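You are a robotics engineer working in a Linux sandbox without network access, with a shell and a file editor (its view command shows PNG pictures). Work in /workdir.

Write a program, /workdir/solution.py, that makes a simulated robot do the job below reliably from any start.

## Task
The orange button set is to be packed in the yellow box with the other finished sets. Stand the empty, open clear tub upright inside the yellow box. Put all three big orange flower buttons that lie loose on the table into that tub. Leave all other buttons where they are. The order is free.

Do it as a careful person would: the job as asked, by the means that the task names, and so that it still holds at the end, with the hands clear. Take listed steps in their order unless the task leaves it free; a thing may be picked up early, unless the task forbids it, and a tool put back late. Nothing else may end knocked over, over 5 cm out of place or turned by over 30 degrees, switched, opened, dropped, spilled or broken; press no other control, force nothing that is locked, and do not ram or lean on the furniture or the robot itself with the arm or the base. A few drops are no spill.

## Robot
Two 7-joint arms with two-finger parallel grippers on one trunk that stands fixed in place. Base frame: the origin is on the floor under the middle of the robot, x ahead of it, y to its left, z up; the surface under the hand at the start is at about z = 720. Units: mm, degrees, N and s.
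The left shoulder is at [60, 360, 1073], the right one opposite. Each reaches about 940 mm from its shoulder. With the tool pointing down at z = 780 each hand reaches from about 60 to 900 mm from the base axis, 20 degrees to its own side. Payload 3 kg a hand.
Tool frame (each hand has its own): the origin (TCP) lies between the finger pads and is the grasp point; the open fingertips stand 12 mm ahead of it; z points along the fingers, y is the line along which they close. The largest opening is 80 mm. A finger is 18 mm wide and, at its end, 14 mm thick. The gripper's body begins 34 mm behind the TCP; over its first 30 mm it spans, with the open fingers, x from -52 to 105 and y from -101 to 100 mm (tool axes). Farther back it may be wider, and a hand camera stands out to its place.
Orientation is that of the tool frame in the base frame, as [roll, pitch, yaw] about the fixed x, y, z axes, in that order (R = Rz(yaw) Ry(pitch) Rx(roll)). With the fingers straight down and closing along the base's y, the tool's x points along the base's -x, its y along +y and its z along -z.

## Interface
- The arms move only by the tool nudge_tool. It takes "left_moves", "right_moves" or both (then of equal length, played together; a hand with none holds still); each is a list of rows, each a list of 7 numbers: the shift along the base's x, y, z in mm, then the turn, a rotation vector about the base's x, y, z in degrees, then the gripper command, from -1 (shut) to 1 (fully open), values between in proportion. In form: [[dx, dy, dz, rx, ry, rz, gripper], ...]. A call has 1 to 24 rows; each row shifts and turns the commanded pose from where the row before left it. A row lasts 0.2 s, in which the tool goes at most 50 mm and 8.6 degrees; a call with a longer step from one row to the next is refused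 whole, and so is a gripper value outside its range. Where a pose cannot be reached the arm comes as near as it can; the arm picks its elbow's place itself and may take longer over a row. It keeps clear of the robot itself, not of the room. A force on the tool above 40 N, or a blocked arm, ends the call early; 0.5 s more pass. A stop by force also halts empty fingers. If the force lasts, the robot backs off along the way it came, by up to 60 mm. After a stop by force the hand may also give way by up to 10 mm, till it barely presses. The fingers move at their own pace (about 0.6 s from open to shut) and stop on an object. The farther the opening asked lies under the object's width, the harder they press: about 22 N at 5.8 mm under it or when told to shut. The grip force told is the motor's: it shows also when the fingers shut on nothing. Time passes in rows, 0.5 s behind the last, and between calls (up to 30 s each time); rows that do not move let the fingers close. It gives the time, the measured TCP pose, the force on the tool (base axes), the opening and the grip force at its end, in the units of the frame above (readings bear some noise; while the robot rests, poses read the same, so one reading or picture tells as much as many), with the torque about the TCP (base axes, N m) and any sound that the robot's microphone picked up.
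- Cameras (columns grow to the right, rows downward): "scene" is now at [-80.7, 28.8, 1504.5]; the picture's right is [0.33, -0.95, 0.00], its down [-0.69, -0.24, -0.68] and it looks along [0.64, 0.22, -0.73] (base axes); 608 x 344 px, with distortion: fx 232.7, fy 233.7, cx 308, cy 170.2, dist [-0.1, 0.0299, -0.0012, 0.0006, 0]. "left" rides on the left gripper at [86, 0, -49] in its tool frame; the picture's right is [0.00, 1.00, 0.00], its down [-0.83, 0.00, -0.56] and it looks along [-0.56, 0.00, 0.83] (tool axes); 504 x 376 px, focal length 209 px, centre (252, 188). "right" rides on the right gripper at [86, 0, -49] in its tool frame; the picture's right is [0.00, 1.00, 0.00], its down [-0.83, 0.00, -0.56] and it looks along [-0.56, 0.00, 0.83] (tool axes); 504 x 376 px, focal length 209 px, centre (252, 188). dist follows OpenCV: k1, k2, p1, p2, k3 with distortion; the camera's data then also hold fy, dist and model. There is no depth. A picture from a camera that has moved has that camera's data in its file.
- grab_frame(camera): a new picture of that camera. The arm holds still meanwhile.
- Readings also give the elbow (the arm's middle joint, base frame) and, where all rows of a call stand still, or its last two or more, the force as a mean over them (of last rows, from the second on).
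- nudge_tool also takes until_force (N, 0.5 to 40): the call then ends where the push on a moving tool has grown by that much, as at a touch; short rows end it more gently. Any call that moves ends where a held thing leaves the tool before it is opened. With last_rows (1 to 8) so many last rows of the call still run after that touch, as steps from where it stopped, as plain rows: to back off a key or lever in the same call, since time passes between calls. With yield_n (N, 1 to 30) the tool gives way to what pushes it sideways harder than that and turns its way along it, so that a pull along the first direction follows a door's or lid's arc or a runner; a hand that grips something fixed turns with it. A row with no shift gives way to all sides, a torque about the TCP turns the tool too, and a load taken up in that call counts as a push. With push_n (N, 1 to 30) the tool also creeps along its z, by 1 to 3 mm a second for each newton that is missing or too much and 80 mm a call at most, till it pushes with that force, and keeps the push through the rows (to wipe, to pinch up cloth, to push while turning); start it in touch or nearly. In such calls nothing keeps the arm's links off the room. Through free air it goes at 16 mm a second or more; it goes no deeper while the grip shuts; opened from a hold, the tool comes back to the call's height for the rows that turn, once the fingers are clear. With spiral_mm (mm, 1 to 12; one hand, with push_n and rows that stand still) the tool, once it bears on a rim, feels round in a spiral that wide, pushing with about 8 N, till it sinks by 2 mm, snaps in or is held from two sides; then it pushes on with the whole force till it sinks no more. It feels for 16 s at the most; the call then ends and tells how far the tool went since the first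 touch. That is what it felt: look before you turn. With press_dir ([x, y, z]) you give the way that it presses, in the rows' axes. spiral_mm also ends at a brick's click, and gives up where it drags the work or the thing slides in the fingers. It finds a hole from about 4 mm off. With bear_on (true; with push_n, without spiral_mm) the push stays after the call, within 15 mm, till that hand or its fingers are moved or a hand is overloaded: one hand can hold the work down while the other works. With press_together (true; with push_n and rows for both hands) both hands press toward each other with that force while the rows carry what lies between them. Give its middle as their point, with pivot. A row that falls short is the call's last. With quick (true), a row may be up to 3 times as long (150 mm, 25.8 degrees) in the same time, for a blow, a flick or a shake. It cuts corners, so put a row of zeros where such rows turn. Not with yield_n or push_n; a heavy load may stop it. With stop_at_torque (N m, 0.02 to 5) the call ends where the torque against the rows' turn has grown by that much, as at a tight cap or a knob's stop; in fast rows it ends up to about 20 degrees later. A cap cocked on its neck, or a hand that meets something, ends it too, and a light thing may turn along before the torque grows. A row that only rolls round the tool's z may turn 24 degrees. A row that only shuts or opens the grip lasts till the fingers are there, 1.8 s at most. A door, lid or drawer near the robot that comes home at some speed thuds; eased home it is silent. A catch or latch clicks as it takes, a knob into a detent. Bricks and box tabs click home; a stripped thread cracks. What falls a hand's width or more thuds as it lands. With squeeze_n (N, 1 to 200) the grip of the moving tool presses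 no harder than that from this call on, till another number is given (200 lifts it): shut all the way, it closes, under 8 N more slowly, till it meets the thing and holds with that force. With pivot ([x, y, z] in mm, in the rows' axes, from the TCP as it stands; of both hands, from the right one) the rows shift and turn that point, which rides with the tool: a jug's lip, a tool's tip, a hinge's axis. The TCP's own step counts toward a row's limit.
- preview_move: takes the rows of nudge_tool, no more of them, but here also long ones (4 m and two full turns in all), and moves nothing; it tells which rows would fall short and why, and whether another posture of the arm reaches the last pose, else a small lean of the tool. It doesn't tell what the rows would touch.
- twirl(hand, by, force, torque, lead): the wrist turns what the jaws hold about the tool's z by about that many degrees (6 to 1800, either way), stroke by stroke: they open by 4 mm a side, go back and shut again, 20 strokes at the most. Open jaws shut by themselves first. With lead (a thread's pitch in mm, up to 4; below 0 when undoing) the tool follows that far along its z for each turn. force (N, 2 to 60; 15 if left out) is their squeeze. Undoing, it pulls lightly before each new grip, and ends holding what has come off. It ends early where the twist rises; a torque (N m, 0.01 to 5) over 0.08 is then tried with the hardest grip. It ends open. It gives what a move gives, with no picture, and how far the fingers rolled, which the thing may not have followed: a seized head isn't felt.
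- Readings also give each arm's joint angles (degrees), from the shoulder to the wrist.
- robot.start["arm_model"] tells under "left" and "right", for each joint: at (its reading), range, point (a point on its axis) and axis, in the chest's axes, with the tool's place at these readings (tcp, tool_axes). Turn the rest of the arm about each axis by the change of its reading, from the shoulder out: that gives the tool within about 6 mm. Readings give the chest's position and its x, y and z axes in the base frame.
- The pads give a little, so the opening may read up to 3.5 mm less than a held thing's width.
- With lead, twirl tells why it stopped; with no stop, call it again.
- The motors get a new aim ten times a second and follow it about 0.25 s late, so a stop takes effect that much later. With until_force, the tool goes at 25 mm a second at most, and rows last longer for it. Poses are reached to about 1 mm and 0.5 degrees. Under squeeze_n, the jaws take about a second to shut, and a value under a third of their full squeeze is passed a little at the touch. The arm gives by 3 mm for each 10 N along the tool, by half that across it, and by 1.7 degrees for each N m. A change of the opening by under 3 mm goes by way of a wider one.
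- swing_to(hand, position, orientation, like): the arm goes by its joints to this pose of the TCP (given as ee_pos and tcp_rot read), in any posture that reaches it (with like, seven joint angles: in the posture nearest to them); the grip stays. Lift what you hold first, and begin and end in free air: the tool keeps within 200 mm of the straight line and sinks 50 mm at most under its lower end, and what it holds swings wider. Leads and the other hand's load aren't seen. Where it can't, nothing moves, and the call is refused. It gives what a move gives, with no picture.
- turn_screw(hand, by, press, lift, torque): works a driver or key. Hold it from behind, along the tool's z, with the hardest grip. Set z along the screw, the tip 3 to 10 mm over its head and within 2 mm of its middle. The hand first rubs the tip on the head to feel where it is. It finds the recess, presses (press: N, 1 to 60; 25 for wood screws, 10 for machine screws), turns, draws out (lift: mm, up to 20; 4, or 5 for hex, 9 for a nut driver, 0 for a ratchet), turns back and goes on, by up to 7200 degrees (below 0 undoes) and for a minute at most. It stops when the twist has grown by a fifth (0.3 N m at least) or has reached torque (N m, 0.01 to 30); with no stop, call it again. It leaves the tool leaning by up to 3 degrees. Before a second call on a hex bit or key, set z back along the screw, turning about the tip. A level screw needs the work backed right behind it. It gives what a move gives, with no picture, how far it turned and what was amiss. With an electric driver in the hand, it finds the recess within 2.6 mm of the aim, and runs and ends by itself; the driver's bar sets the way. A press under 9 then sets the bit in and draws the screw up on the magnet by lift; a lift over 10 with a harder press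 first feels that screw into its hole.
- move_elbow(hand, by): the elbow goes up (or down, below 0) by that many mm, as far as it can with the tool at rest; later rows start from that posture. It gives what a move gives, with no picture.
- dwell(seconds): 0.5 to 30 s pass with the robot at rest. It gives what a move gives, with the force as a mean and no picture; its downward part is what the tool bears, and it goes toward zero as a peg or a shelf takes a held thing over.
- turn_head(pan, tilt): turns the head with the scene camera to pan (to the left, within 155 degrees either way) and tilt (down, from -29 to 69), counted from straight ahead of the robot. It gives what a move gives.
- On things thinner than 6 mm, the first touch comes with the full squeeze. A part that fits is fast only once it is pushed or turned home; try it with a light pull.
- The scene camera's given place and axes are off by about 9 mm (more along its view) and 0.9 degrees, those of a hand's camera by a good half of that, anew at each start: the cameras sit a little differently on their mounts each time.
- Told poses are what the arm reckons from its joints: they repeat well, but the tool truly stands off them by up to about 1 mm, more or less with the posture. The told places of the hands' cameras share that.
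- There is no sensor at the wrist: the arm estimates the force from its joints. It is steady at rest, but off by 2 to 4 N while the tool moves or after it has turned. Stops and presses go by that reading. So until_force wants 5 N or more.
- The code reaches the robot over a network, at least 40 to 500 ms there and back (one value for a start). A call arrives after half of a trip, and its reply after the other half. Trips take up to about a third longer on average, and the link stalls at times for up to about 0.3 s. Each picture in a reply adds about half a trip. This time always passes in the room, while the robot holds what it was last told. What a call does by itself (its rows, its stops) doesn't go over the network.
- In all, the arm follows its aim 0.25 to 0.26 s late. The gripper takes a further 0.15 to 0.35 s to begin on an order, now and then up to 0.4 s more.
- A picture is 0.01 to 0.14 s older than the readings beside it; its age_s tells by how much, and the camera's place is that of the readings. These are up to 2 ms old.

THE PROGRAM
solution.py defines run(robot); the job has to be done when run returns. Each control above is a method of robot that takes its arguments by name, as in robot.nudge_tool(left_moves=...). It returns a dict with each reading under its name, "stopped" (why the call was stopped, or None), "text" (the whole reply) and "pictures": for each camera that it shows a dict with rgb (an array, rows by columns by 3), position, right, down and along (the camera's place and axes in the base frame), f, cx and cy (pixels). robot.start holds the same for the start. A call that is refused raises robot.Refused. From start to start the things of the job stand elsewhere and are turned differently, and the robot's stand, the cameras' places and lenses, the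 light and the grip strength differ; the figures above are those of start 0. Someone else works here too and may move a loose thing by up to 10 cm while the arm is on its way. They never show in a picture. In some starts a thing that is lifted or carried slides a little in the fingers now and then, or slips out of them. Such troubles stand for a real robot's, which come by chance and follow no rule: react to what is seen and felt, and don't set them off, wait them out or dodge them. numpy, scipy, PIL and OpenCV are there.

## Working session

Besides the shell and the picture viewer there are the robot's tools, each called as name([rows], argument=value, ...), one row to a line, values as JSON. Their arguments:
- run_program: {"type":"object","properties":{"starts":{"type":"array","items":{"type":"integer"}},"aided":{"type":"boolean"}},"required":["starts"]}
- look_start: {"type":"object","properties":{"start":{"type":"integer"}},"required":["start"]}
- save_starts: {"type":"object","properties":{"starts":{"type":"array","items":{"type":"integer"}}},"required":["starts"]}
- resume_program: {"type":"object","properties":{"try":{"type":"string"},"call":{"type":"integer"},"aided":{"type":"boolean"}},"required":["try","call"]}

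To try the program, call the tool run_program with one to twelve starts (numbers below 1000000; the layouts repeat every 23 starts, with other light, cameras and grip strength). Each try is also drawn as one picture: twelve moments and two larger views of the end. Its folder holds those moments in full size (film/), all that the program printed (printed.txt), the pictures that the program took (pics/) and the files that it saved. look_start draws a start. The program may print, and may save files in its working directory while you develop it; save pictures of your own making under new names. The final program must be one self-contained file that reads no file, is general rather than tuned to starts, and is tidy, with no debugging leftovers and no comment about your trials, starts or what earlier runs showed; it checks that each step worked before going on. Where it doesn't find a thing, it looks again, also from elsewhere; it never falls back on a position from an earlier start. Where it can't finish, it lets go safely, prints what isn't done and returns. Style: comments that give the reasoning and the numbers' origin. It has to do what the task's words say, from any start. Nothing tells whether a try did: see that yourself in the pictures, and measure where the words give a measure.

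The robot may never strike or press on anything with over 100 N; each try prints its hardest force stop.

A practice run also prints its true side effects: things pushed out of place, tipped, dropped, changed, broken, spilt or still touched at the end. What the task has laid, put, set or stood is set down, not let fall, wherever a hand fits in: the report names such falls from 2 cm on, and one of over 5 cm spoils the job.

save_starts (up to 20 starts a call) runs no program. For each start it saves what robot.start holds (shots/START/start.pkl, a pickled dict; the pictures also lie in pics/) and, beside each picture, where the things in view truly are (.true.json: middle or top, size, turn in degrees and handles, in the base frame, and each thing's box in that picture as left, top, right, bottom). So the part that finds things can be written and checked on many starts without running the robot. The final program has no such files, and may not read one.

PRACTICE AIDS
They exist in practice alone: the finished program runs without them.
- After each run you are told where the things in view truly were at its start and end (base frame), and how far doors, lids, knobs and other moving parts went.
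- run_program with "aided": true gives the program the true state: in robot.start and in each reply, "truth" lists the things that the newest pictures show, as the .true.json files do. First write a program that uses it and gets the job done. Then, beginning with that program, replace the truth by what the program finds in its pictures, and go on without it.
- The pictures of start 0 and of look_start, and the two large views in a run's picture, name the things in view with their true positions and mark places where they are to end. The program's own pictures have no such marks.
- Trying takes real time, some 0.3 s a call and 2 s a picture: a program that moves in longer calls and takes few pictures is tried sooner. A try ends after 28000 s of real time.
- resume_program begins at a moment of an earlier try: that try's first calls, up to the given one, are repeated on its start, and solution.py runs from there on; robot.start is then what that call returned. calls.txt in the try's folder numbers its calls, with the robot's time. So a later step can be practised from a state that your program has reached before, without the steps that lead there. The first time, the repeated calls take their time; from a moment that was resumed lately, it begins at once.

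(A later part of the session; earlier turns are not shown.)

View /workdir/dev/z.png

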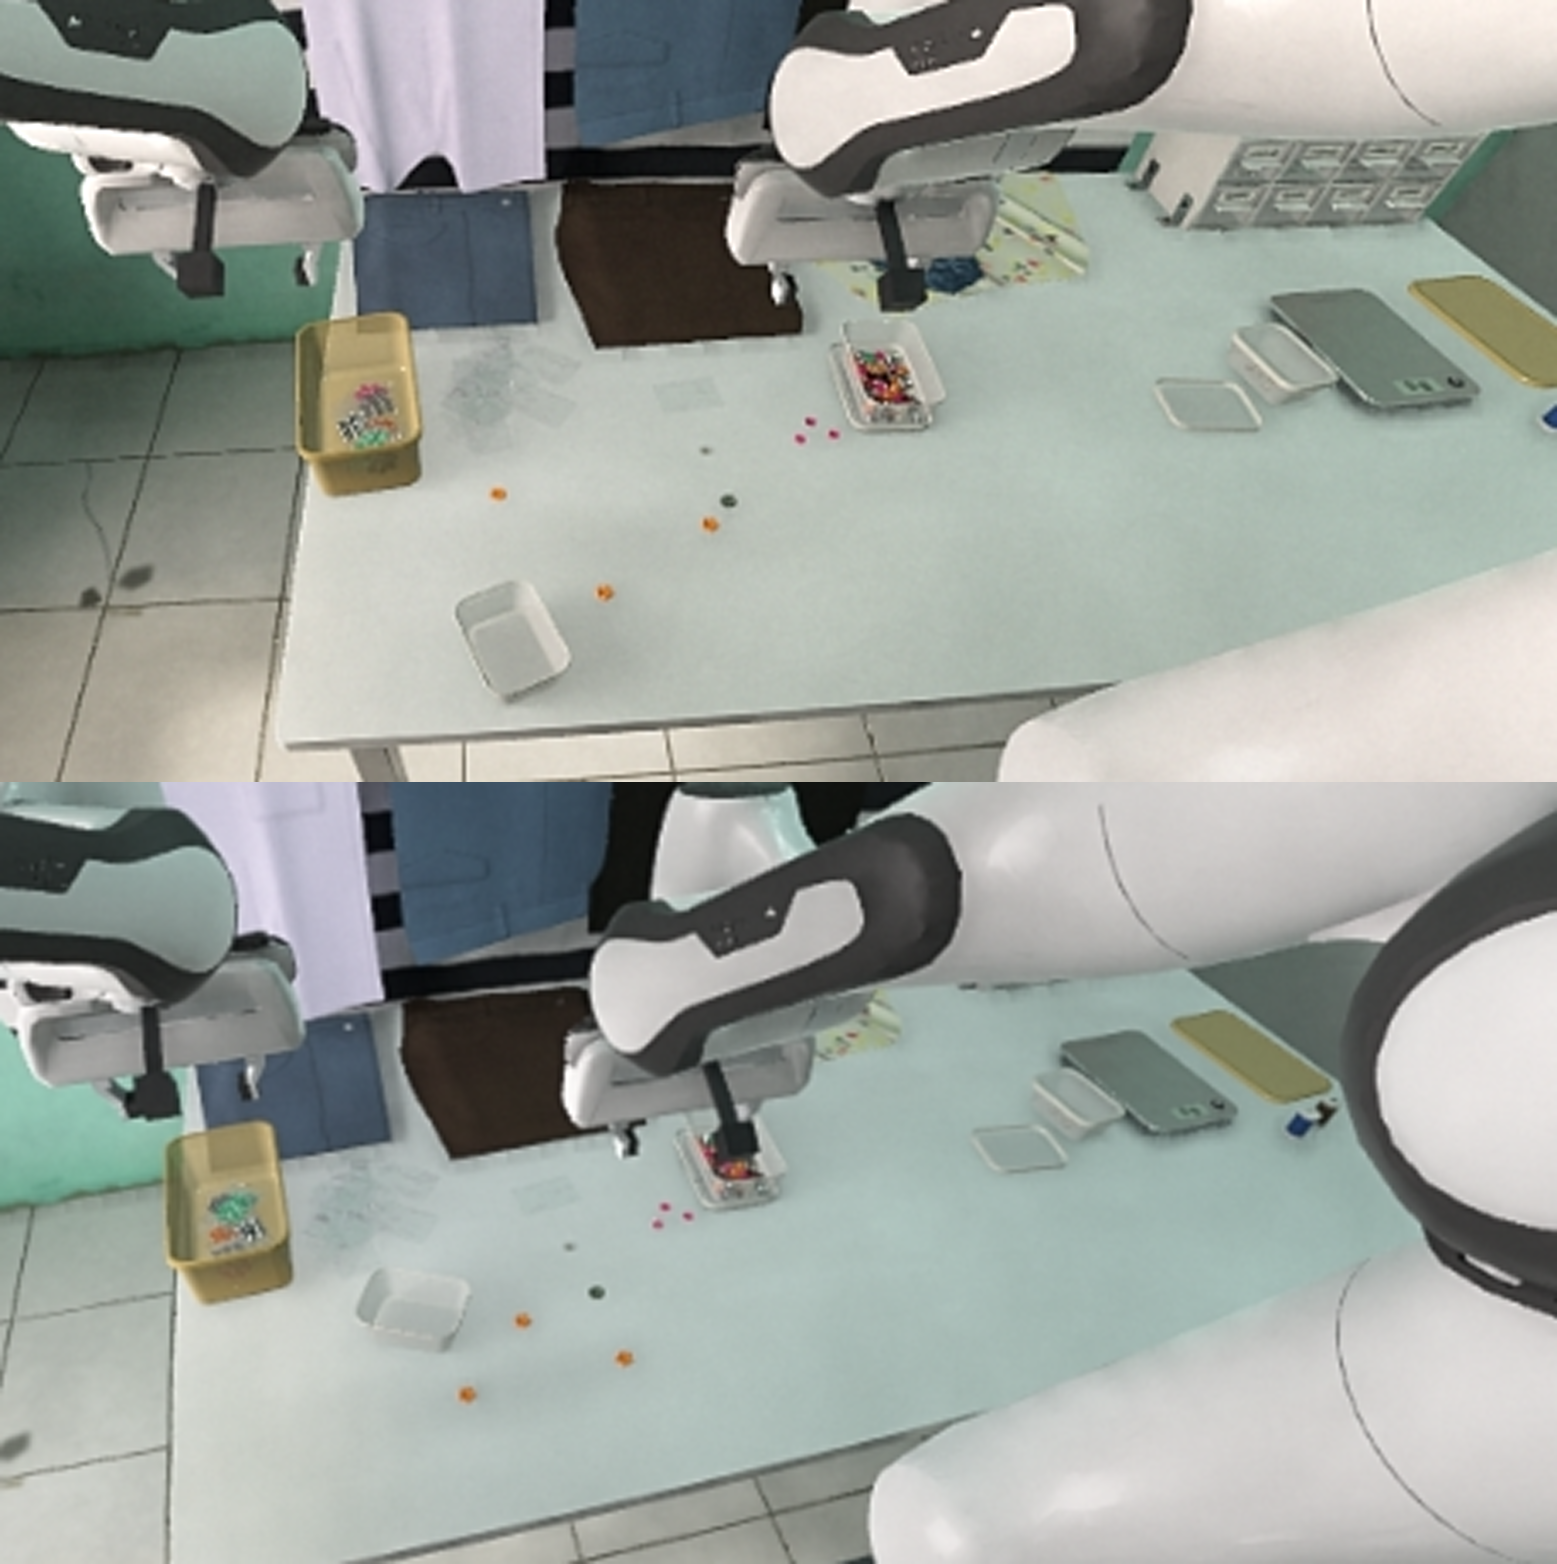

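```bash
cd /workdir; cat > solution.py <<'E'
import pickle, numpy as np
from scipy.spatial.transform import Rotation as Rot
LOG=[]
def down(yaw, tilt=0.0):
    R=Rot.from_euler('z',yaw,degrees=True)*Rot.from_euler('xyz',[180,0,180],degrees=True)
    return (R*Rot.from_euler('y',tilt,degrees=True)).as_matrix()
class A:
    def __init__(s,robot):
        s.r=robot; s.st=robot.start; s.g={'left':1,'right':1}
    def pose(s,h):
        return np.array(s.st[h+'_ee_pos']),Rot.from_euler('xyz',s.st[h+'_tcp_rot'],degrees=True).as_matrix()
    def go(s,h,p,R=None,g=None,step=45,extra=0,**kw):
        p0,R0=s.pose(h)
        if R is None: R=R0
        if g is not None: s.g[h]=g
        d=np.array(p)-p0; rv=Rot.from_matrix(R@R0.T).as_rotvec(degrees=True)
        n=int(max(1,np.ceil(np.linalg.norm(d)/step),np.ceil(np.linalg.norm(rv)/8.4)))
        rows=[[*(d/n),*(rv/n),s.g[h]]]*n+[[0]*6+[s.g[h]]]*extra
        for i in range(0,len(rows),24):
            s.st=s.r.nudge_tool(**{h+'_moves':[[float(v) for v in r] for r in rows[i:i+24]]},**kw)
        print('go',h,np.round(p,1),'->',s.st[h+'_ee_pos'],s.st[h+'_tcp_rot'],s.st[h+'_wrist_force'],s.st[h+'_gripper_width'],s.st['stopped'],list(s.st.get('pictures',{})),s.st['t'])
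        return s.st
    def pic(s,c):
        r=s.r.grab_frame(camera=c); LOG.append((c,r)); return r
def look(a,h,tgt,yaw,dist,tilt):
    R=down(yaw,tilt)
    cam=np.array(tgt)-dist*(R@np.array([-0.56,0,0.83]))
    a.go(h,cam-R@np.array([86,0,-49]),R)
    return a.pic(h)
def run(robot):
    a=A(robot)
    T={t['name']+('_t' if 'top' in t else ''):t for t in robot.start['truth']}
    tub=T['sorting tub']; box=T['yellow box']
    c=np.array(tub['centre'])
    r=a.go('left',[450,350,1050],down(0))
    print(r['text']); print(r.keys())
    r=look(a,'right',c,0,250,0)
    print(r['text']); print(r.keys())
    look(a,'right',c,0,160,0)
    look(a,'right',c,0,160,20)
    look(a,'right',c,60,160,0)
    look(a,'right',c,-45,160,0)
    look(a,'right',c,0,200,-30)
    look(a,'right',[486,-126,722],0,130,0)
    a.go('right',[450,-300,1000],down(0))
    look(a,'left',box['centre'],0,250,0)
    look(a,'left',box['centre'],0,220,30)
    look(a,'left',box['centre'],-90,220,0)
    look(a,'left',box['centre'],-90,220,30)
    pickle.dump(LOG,open('log.pkl','wb'))
E
```

```text
(no output)
```

run_program(starts=[0], aided=true)

```text
start 0: the program ran to its end; ended at 38 s after 24 calls; force stops 0; side effects: none; picture: runs/003_start0/film.png
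truly, at the start (base frame, mm): sorting tub middle [369.0, -98.0, 740.0], turned -171.0 degrees; yellow box top [642.0, 171.0, 722.0], turned -86.0 degrees; 20 mm spare flower button middle [481.0, -192.0, 722.0], turned -166.0 degrees; 20 mm spare flower button middle [486.0, -126.0, 722.0], turned -66.0 degrees; yellow box middle [642.0, 171.0, 761.0], turned -86.0 degrees; silver button bag middle [636.0, 159.0, 732.0], its own corners [[684.0, 151.0, 730.0], [665.0, 197.0, 743.0], [593.0, 169.0, 736.0], [612.0, 123.0, 724.0]], 100% lying open; 12 mm domed button middle [633.0, 164.0, 732.0], turned -77.0 degrees; 12 mm button middle [596.0, 185.0, 729.0], turned -59.0 degrees; 12 mm button middle [607.0, 182.0, 729.0], turned -59.0 degrees; 12 mm button middle [600.0, 172.0, 729.0], turned -75.0 degrees; 18 mm spare button middle [530.0, -240.0, 722.0], turned -90.0 degrees; 12 mm button middle [603.0, 195.0, 727.0], turned -52.0 degrees; grey button bag middle [612.0, 168.0, 727.0], its own corners [[622.0, 216.0, 724.0], [574.0, 199.0, 732.0], [600.0, 126.0, 727.0], [648.0, 143.0, 722.0]], 100% lying open; orange button bag middle [632.0, 183.0, 728.0], its own corners [[680.0, 177.0, 722.0], [658.0, 224.0, 726.0], [589.0, 191.0, 734.0], [610.0, 144.0, 729.0]], 100% lying open; 12 mm domed button middle [642.0, 156.0, 729.0], turned -77.0 degrees; 12 mm button middle [614.0, 198.0, 725.0], turned -74.0 degrees
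truly, at the end (base frame, mm): sorting tub middle [369.0, -98.0, 740.0], turned -171.0 degrees; yellow box top [642.0, 171.0, 722.0], turned -86.0 degrees; 20 mm spare flower button middle [481.0, -192.0, 722.0], turned -166.0 degrees; 20 mm spare flower button middle [397.0, 144.0, 722.0], turned 157.0 degrees; 20 mm spare flower button middle [486.0, -126.0, 722.0], turned -66.0 degrees; yellow box middle [642.0, 171.0, 761.0], turned -86.0 degrees; silver button bag middle [636.0, 159.0, 732.0], its own corners [[684.0, 151.0, 730.0], [665.0, 197.0, 743.0], [593.0, 169.0, 736.0], [612.0, 123.0, 724.0]], 100% lying open; 12 mm domed button middle [643.0, 167.0, 732.0], turned -78.0 degrees; 12 mm domed button middle [633.0, 164.0, 732.0], turned -77.0 degrees; 12 mm domed button middle [653.0, 160.0, 730.0], turned -73.0 degrees; 12 mm domed button middle [631.0, 152.0, 729.0], turned -78.0 degrees; 12 mm domed button middle [642.0, 156.0, 729.0], turned -77.0 degrees; 12 mm domed button middle [659.0, 151.0, 729.0], turned -75.0 degrees; 12 mm domed button middle [648.0, 146.0, 727.0], turned -77.0 degrees; 12 mm domed button middle [637.0, 143.0, 727.0], turned -55.0 degrees; 12 mm button middle [664.0, 170.0, 731.0], turned -68.0 degrees
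_gripper_width: 79.9
left_gripper_force: 0.1
left_joint angles: [4.6, -26.6, -3.0, 149.0, -1.4, 57.5, 2.7]
left_elbow: [-7.0, 370.0, 1391.8]
right_ee_pos: [461.9, -272.6, 1056.3]
right_tcp_rot: [179.8, -0.1, 179.9]
right_wrist_force: [0.5, -0.5, 1.1]
right_moment: [0.27, 0.17, 0.14]
right_gripper_width: 79.9
right_gripper_force: 0.0
right_joint angles: [7.4, -22.8, 4.6, 144.6, 2.3, 58.2, 10.6]
right_elbow: [13.0, -359.2, 1396.1]
left joints allow a turn about the tool's z of: [260.0, -170.0]
chest position: [-0.1, -0.2, 1072.8]
chest axes: [[1.0, 0.0001, -0.0001], [-0.0001, 1.0, 0.0002], [0.0001, -0.0002, 1.0]]
head pan, tilt: [19.0, 47.2]
dict_keys(['stopped', 'text', 't', 'left_ee_pos', 'left_tcp_rot', 'left_wrist_force', 'left_moment', 'left_gripper_width', 'left_gripper_force', 'left_joint angles', 'left_elbow', 'right_ee_pos', 'right_tcp_rot', 'right_wrist_force', 'right_moment', 'right_gripper_width', 'right_gripper_force', 'right_joint angles', 'right_elbow', "left joints allow a turn about the tool's z of", 'chest position', 'chest axes', 'head pan, tilt', 'truth', 'pictures'])
go right [315.  -98.  898.5] -> [314.7, -98.1, 899.1] [180.0, -0.1, 179.8] [-0.8, 0.5, 0.7] 79.9 None [] 4.3
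taken
dict_keys(['stopped', 'text', 'taken', 'truth', 'pictures'])
go right [365.4 -98.  823.8] -> [365.0, -98.1, 823.2] [-179.6, 0.0, -179.6] [0.4, -0.4, 1.5] 79.9 None [] 6.2
go right [394.3 -98.  820. ] -> [394.2, -97.9, 820.8] [179.7, -20.0, 179.8] [-0.6, 0.9, 0.4] 79.9 None [] 8.1
go right [ 367.2 -101.1  823.8] -> [367.7, -100.9, 823.7] [180.0, 0.0, -119.9] [1.6, 0.5, 0.6] 79.9 None [] 11.0
go right [366.5 -95.5 823.8] -> [366.6, -96.2, 823.9] [179.9, 0.1, 134.7] [0.4, 0.4, -0.6] 79.9 None [] 14.9
go right [288.  -98.  828.3] -> [287.3, -97.4, 828.2] [-179.9, 30.2, -179.6] [-0.6, -1.6, 1.7] 79.9 None [] 20.3
go right [ 499.2 -126.   780.9] -> [499.7, -126.5, 780.3] [-179.9, -0.3, -179.9] [-0.1, 0.2, 0.7] 79.9 None [] 22.6
go right [ 450 -300 1000] -> [450.5, -301.0, 999.9] [-179.9, 0.0, 179.6] [0.6, 2.1, 0.4] 79.9 None [] 25.4
go left [588.  171.  919.5] -> [587.3, 172.2, 919.5] [180.0, 0.0, 180.0] [-0.3, -2.4, -0.9] 79.9 None [] 28.2
go left [676.6 171.  895.3] -> [676.8, 169.9, 895.4] [-180.0, -29.9, 179.8] [-1.6, 0.3, -0.2] 79.9 None [] 31.1
go left [642.  208.2 894.6] -> [642.3, 208.1, 894.3] [-179.9, -0.2, 90.0] [-2.0, -1.9, -0.7] 79.9 None [] 35.5
go left [642.  136.4 895.3] -> [642.1, 137.9, 895.5] [179.8, -29.5, 90.5] [-2.8, -2.2, 0.6] 79.9 None [] 37.6
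```

```bash
cd /workdir; ls runs/003_start0 runs/003_start0/*/; head -30 runs/003_start0/calls.txt; cat > dev/mp.py <<'E'
import sys, cv2, glob, numpy as np
# montage: out cols scale files...
out,cols,sc=sys.argv[1],int(sys.argv[2]),float(sys.argv[3])
ims=[]
for f in sys.argv[4:]:
    im=cv2.imread(f); im=cv2.resize(im,None,fx=sc,fy=sc,interpolation=cv2.INTER_CUBIC if sc>1 else cv2.INTER_AREA)
    cv2.putText(im,f.split('/')[-1][:-4] ,(4,16),0,0.5,(0,0,255),1); ims.append(im)
H=max(i.shape[0] for i in ims); W=max(i.shape[1] for i in ims)
ims=[cv2.copyMakeBorder(i,0,H-i.shape[0],0,W-i.shape[1],0) for i in ims]
while len(ims)%cols: ims.append(np.zeros_like(ims[0]))
cv2.imwrite(out,np.vstack([np.hstack(ims[i:i+cols]) for i in range(0,len(ims),cols)]))
E
python dev/mp.py dev/a.png 2 1.6 $(ls runs/003_start0/pics/*right.png | tail -7 | head -6); python dev/mp.py dev/b.png 2 1.6 $(ls runs/003_start0/pics/*right.png | tail -1) $(ls runs/003_start0/pics/*left.png | tail -4)
```

```text
runs/003_start0:
calls.txt
film
film.png
log.pkl
pics
printed.txt
solution.py

runs/003_start0/film/:
00_0s.png
01_6s.png
02_6s.png
03_11s.png
04_20s.png
05_20s.png
06_25s.png
07_25s.png
08_31s.png
09_38s.png
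10_38s.png
11_38s.png

runs/003_start0/pics/:
000_left.json
000_left.png
000_right.json
000_right.png
000_scene.json
000_scene.png
003_right.json
003_right.png
006_right.json
006_right.png
008_right.json
008_right.png
010_right.json
010_right.png
013_right.json
013_right.png
016_right.json
016_right.png
018_right.json
018_right.png
022_left.json
022_left.png
025_left.json
025_left.png
027_left.json
027_left.png
030_left.json
030_left.png
1 1.9 s nudge_tool
2 4.3 s nudge_tool
3 4.6 s grab_frame
4 6.2 s nudge_tool
5 6.5 s grab_frame
6 8.1 s nudge_tool
7 8.4 s grab_frame
8 11.0 s nudge_tool
9 11.3 s grab_frame
10 14.9 s nudge_tool
11 15.2 s grab_frame
12 20.3 s nudge_tool
13 20.6 s grab_frame
14 22.6 s nudge_tool
15 22.9 s grab_frame
16 25.4 s nudge_tool
17 28.2 s nudge_tool
18 28.5 s grab_frame
19 31.1 s nudge_tool
20 31.4 s grab_frame
21 35.5 s nudge_tool
22 35.8 s grab_frame
23 37.6 s nudge_tool
24 37.9 s grab_frame
```

View /workdir/dev/a.png

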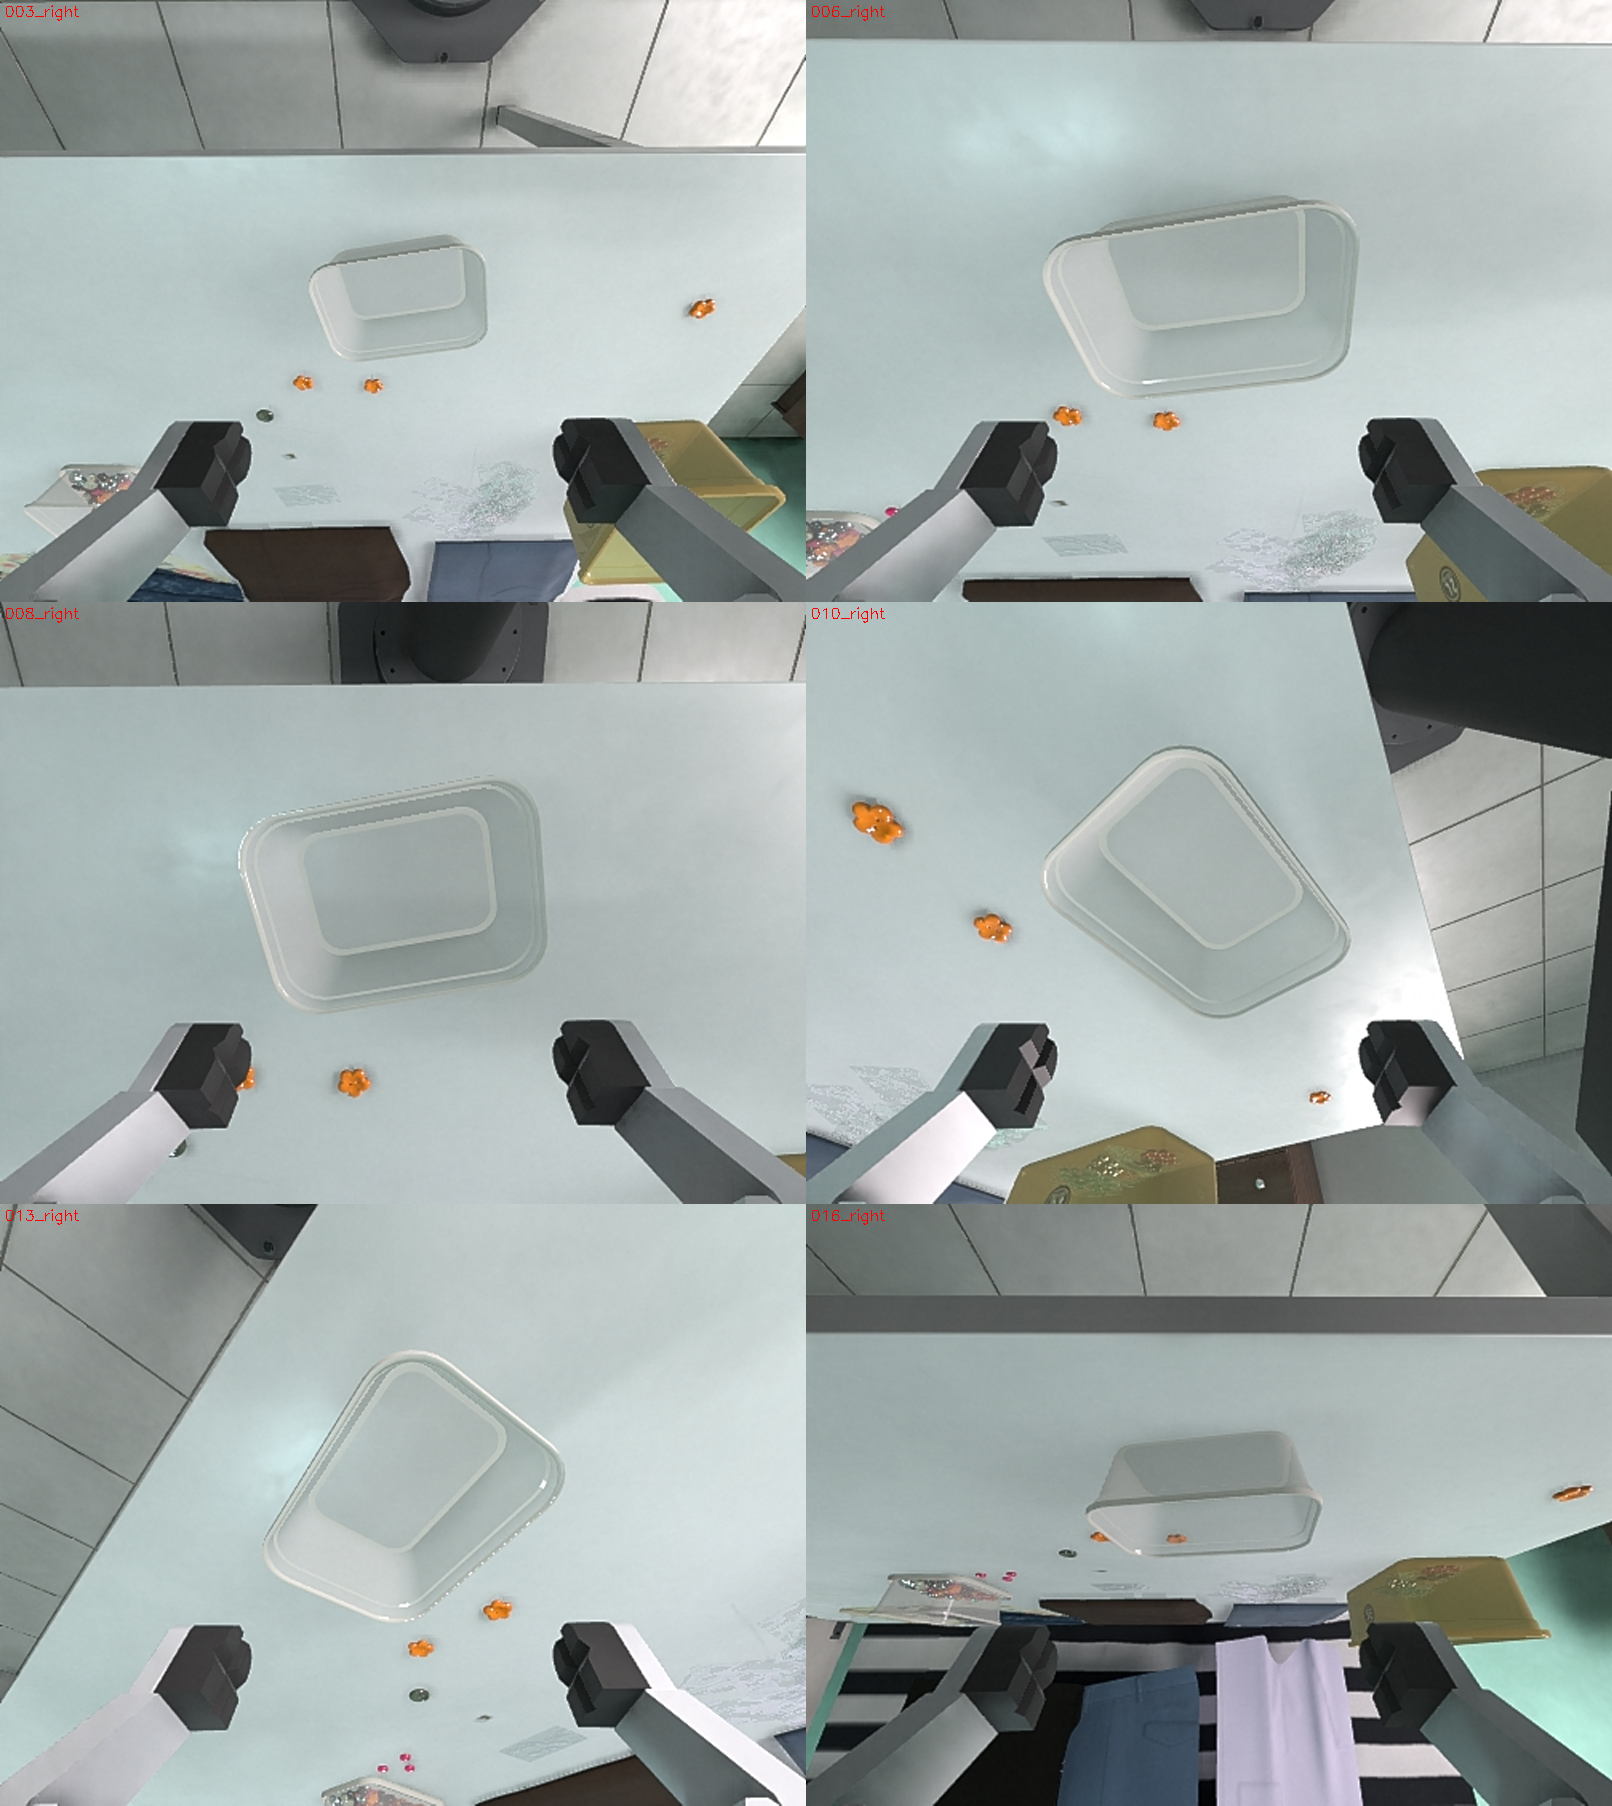

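View /workdir/dev/b.png

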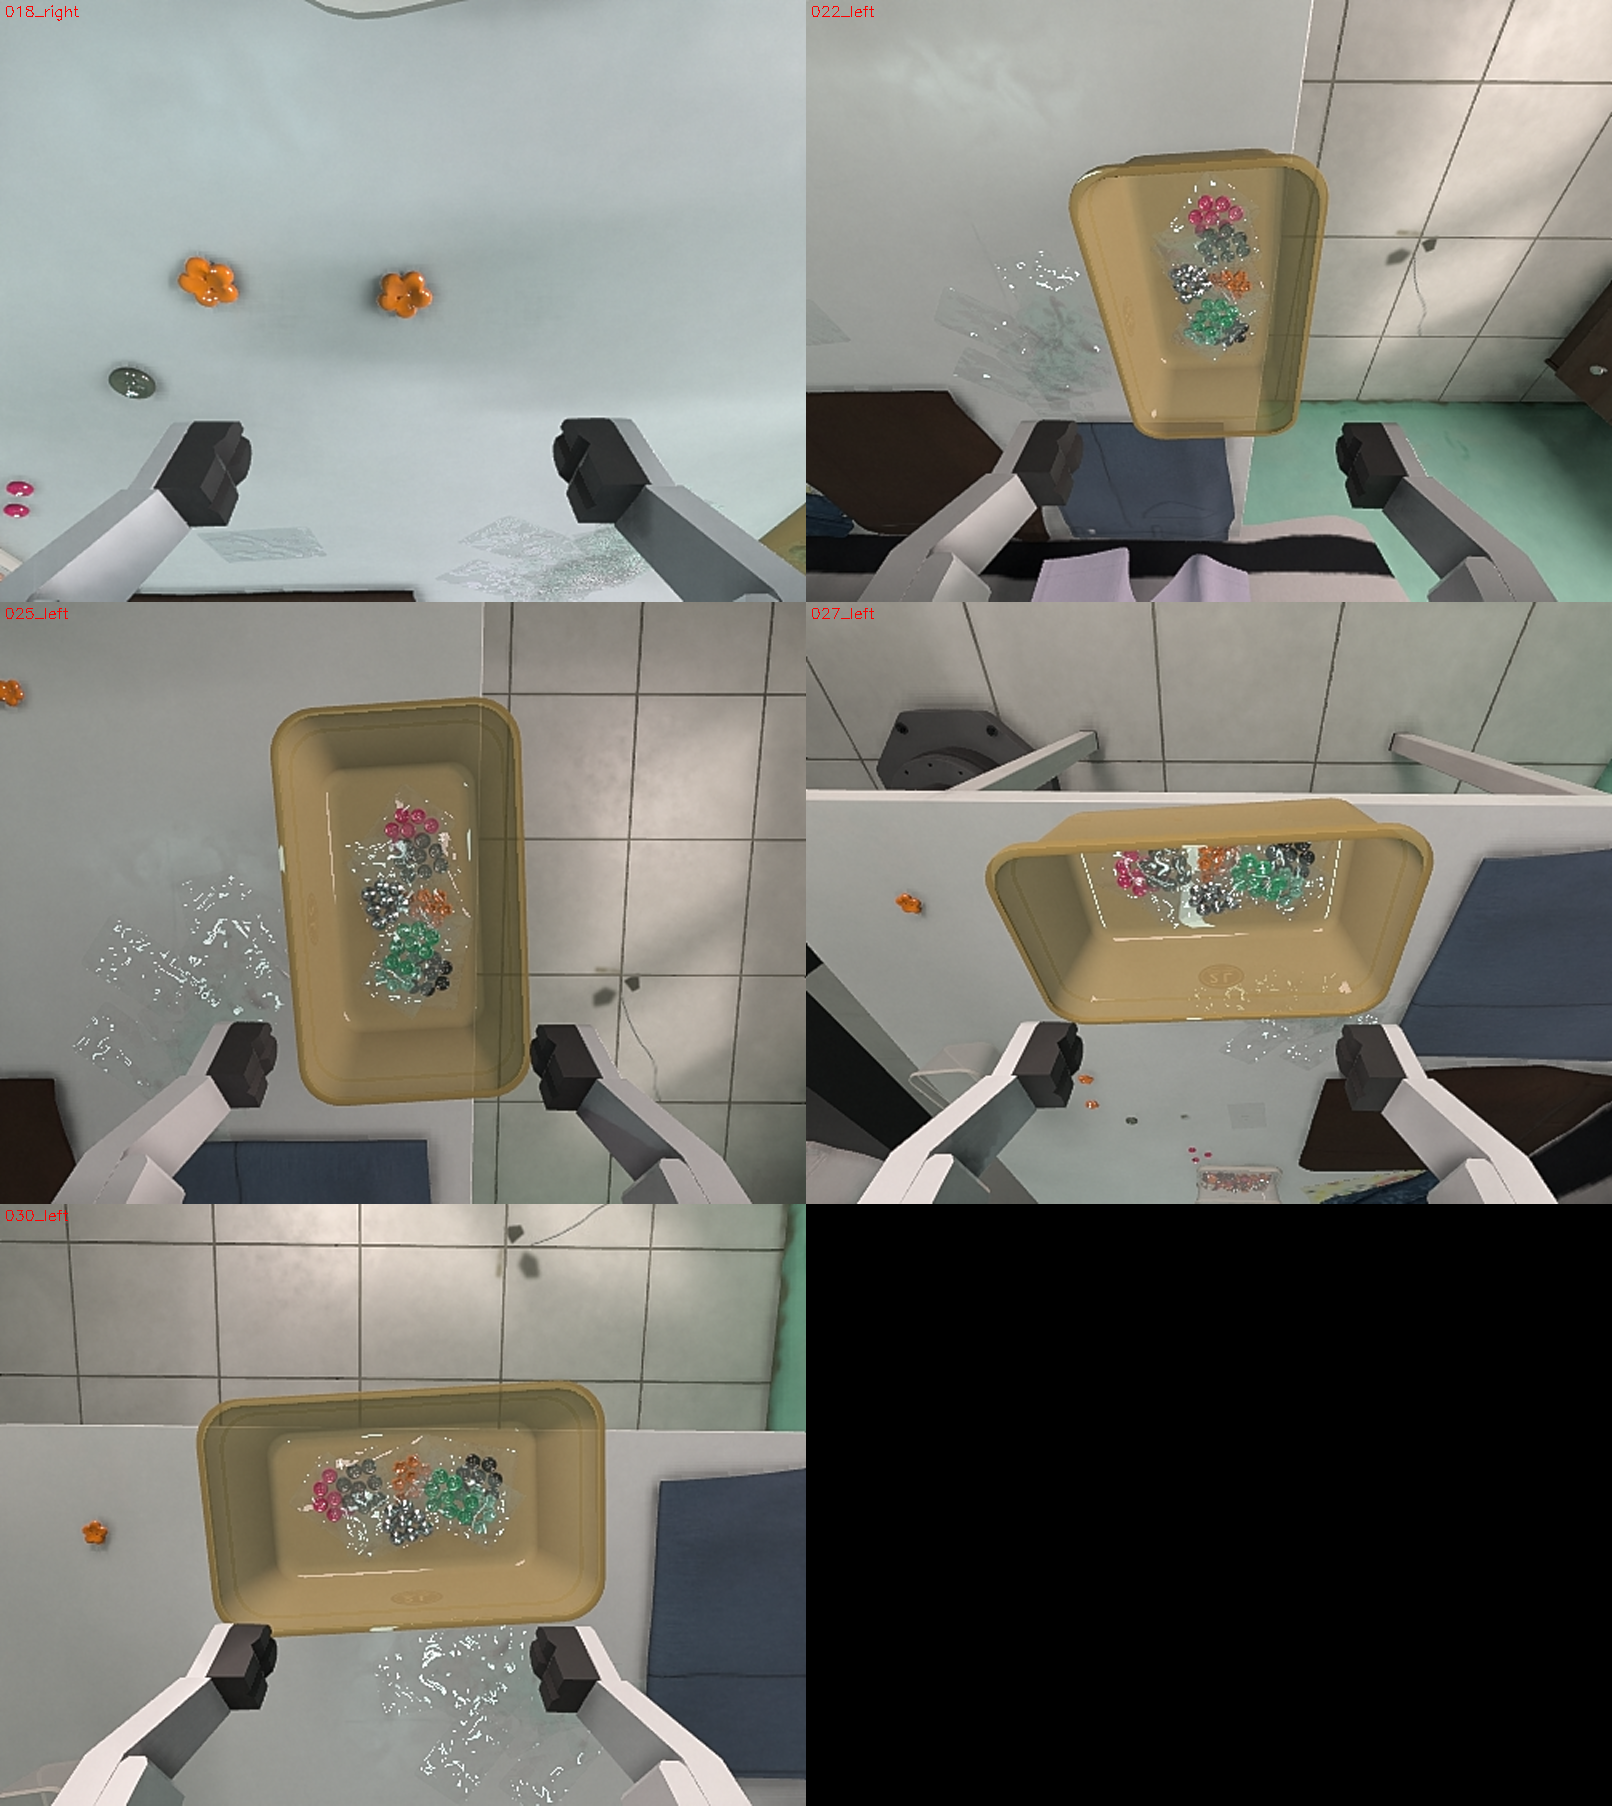

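```bash
cd /workdir; cat > dev/geo.py <<'E'
import pickle, numpy as np, cv2
from scipy.spatial.transform import Rotation as Rot
from scipy.optimize import least_squares
L=pickle.load(open('runs/003_start0/log.pkl','rb'))
def cam(p,d=np.zeros(6)):
    R=np.array([p['right'],p['down'],p['along']]).T
    return p['position']+R@d[:3], R@Rot.from_rotvec(d[3:],degrees=True).as_matrix()
def proj(p,X,d):
    c,R=cam(p,d); q=(np.atleast_2d(X)-c)@R
    return np.stack([p['cx']+p['f']*q[:,0]/q[:,2],p['cy']+p['f']*q[:,1]/q[:,2]],1),q[:,2]
def blobs(rgb):
    f=rgb.astype(np.float32); m=((f[...,0]-f[...,2])>70)&(f[...,0]-f[...,1]>45)&(f[...,1]>f[...,2]+15)
    m=cv2.morphologyEx(m.astype(np.uint8),cv2.MORPH_CLOSE,np.ones((3,3)))
    n,l,s,c=cv2.connectedComponentsWithStats(m)
    return [c[i] for i in range(1,n) if s[i,4]>25]
B=np.array([[481,-192,722],[486,-126,722],[397,144,722.]])
obs=[]
for k,(h,r) in enumerate(L):
    if h!='right' or k in(5,): continue
    p=r['pictures'][h]; uv,_=proj(p,B,np.zeros(6))
    for b in blobs(p['rgb']):
        e=np.linalg.norm(uv-b,axis=1); j=e.argmin()
        if e[j]<15 and not (k==2 and j==0): obs.append((p,j,b)); print(k,j,b-uv[j])
def res(x):
    P=B+x[6:].reshape(3,3)
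    return np.concatenate([proj(p,P[j],x[:6])[0][0]-b for p,j,b in obs]+[x[:3]/30,x[3:6]/3,x[6:]/3])
s=least_squares(res,np.zeros(15),loss='soft_l1'); print(s.x.round(2)); print(res(s.x).round(1))
d=s.x[:6]
def rr(a,b,r,z,n=8):
    pts=[]
    for k,(sx,sy) in enumerate([(1,1),(-1,1),(-1,-1),(1,-1)]):
        for t in np.linspace(0,np.pi/2,n)+k*np.pi/2:
            pts.append([sx*(a/2-r)+r*np.cos(t),sy*(b/2-r)+r*np.sin(t),z])
    return np.array(pts)
ims=[]
for k in [1,2,3,5]:
    p=L[k][1]['pictures']['right']; S=4
    g=p['rgb'][:,:,::-1].astype(np.float32)
    g=np.clip((g-g[150:230,200:300].mean((0,1)))*3+128,0,255).astype(np.uint8)
    im=cv2.resize(g,None,fx=S,fy=S,interpolation=cv2.INTER_CUBIC)
    Rz=Rot.from_euler('z',-171,degrees=True).as_matrix()
    for ring,col in [(rr(80,110,15,40),(0,0,255)),(rr(64,94,10,0),(255,0,0))]:
        uv,_=proj(p,ring@Rz.T+[369,-98,720],d)
        for u in uv: cv2.circle(im,tuple(((u+.5)*S-.5).round().astype(int)),2,col,-1)
    ims.append(im[80*S:280*S,140*S:360*S])
cv2.imwrite('dev/a.png',np.vstack([np.hstack(ims[:2]),np.hstack(ims[2:])]))
E
python dev/geo.py
```

```text
0 2 [ 7.58719142 -4.45994832]
0 0 [-2.09512848 -1.87429268]
0 1 [-0.80182552 -1.76617547]
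1 0 [-4.66941348 -0.53951127]
1 1 [-1.68597245 -0.69459601]
2 1 [-1.29756822  1.73230616]
3 1 [-9.72484398 -3.35069898]
3 2 [1.72516475 0.27036561]
4 1 [ 2.7385013  -1.69237548]
4 0 [ 0.3945358  -0.61730529]
6 0 [-11.25697368  -5.18350862]
6 1 [ 1.55491777 -4.67882659]
[-1.100e+00  1.150e+00  1.265e+01 -9.900e-01  4.300e-01 -1.000e-02
  7.800e-01  4.900e-01  2.000e-02  7.900e-01  5.100e-01 -3.400e-01
 -4.900e-01  8.300e-01  6.100e-01]
[-0.1  0.4 -0.7 -0.1 -0.3 -0.5  0.2  0.2  0.4 -0.  -0.2  0.1  0.2  0.3
  0.2 -0.3  0.3  0.2  0.2  0.1  0.  -0.2 -0.3 -0.1 -0.   0.   0.4 -0.3
  0.1 -0.   0.3  0.2  0.   0.3  0.2 -0.1 -0.2  0.3  0.2]
```

View /workdir/dev/a.png

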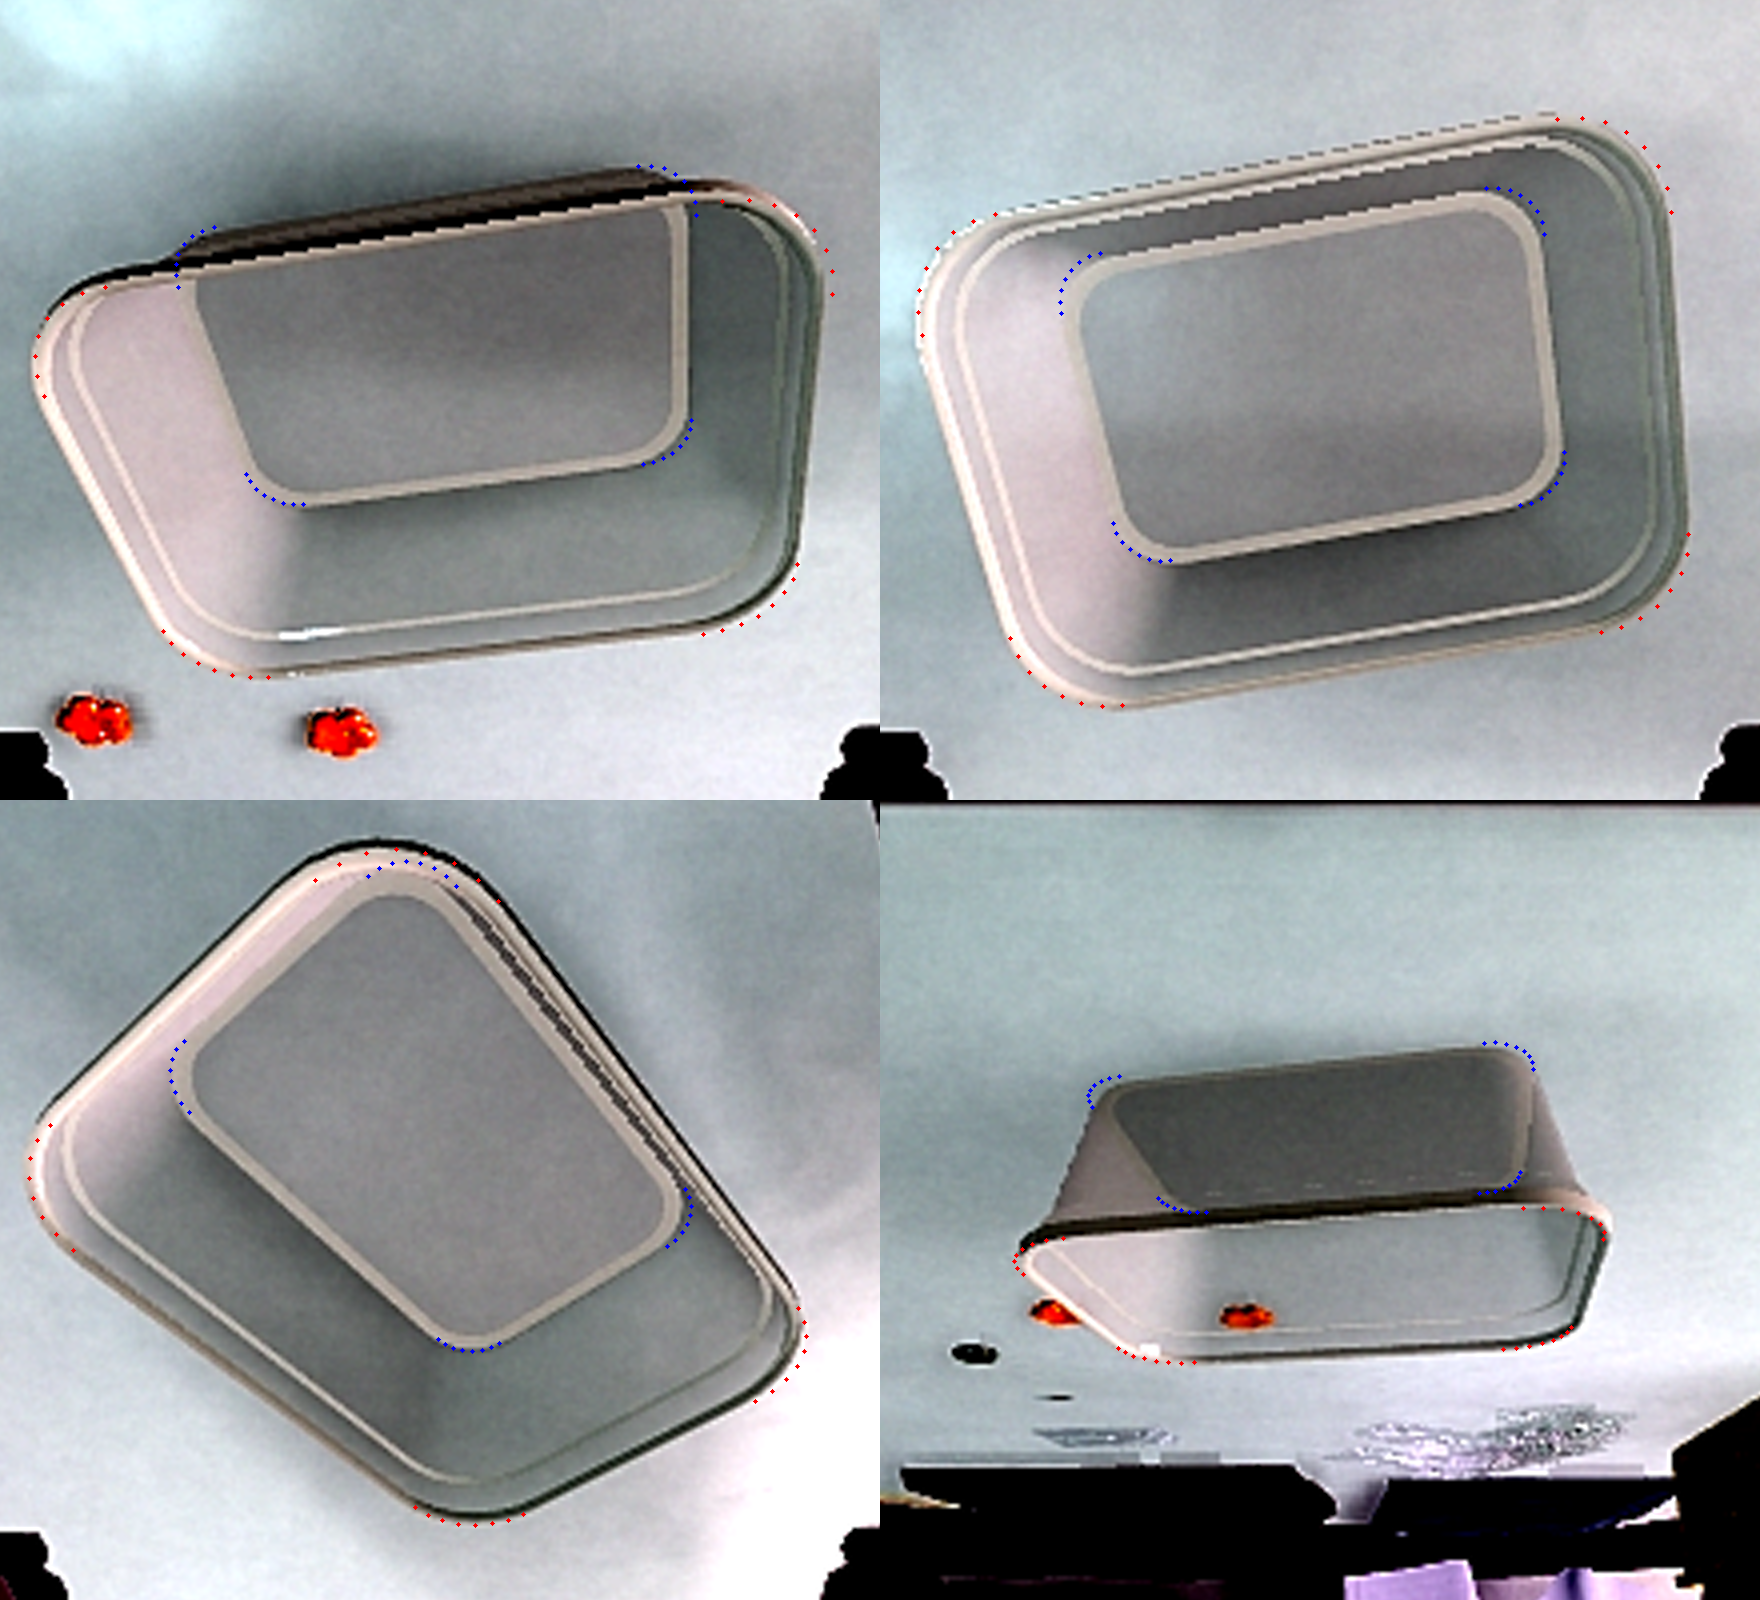

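```bash
cd /workdir; python - <<'E'
s=open('solution.py').read()
s=s[:s.index('def run(robot)')]
open('dev/lib0.py','w').write(s)
E
cat dev/lib0.py > solution.py; cat >> solution.py <<'E'
def G(w): return 2*w/80-1
def tr(r,names=('flower','sorting','yellow')):
    for t in r.get('truth',[]):
        if any(n in t['name'] for n in names) and 'centre' in t and (t['name'][:2]=='20' or 'button' not in t['name']): print('   T',t['name'],t['centre'],t['yaw'],t['tilt'],t['foot_top_z'])
def run(robot):
    a=A(robot)
    a.go('left',[450,350,1050],down(0))
    b=np.array([486,-126,720.])
    a.go('right',b+[0,0,60],down(0),G(36))
    a.go('right',b+[0,0,20],down(0),G(36))
    a.pic('right')
    r=a.go('right',b+[0,0,4],down(0),step=1,until_force=6); print(r['text'])
    r=robot.dwell(seconds=0.5); print(r['right_ee_pos'],r['right_wrist_force'])
    for i in range(6):
        r=robot.nudge_tool(right_moves=[[0,0,0.5,0,0,0,G(36)],[0,0,0,0,0,0,G(36)],[0,0,0,0,0,0,G(36)],[0,0,0,0,0,0,G(36)]]); print(r['right_ee_pos'],r['right_wrist_force'],r['right_gripper_width'])
    for i in range(8):
        r=robot.nudge_tool(right_moves=[[0,0,-0.5,0,0,0,G(36)],[0,0,0,0,0,0,G(36)],[0,0,0,0,0,0,G(36)],[0,0,0,0,0,0,G(36)]]); print(r['right_ee_pos'],r['right_wrist_force'],r['right_gripper_width'])
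    a.st=r
    a.go('right',b+[0,0,20],down(0),G(36))
    a.go('right',b+[0,0,12.6],down(0),G(36),step=3)
    a.pic('right')
    r=robot.nudge_tool(right_moves=[[0,0,0,0,0,0,-1]],squeeze_n=12); print(r['text']); a.st=r; a.g['right']=-1
    tr(a.pic('right'))
    a.go('right',b+[0,0,80],down(0),step=20)
    tr(a.pic('right'))
    c=np.array([369,-98,720.])
    a.go('right',c+[0,0,80],down(9))
    a.go('right',c+[0,0,25],down(9),step=20)
    r=a.go('right',c+[0,0,8],down(9),step=1,until_force=6); print(r['text'])
    tr(a.pic('right'))
    a.go('right',a.pose('right')[0]+[0,0,3],down(9))
    a.go('right',a.pose('right')[0],down(9),G(28))
    tr(a.pic('right'))
    a.go('right',c+[0,0,120],down(9),step=20)
    tr(a.pic('right'))
    pickle.dump(LOG,open('log.pkl','wb'))
E
```

```text
(no output)
```

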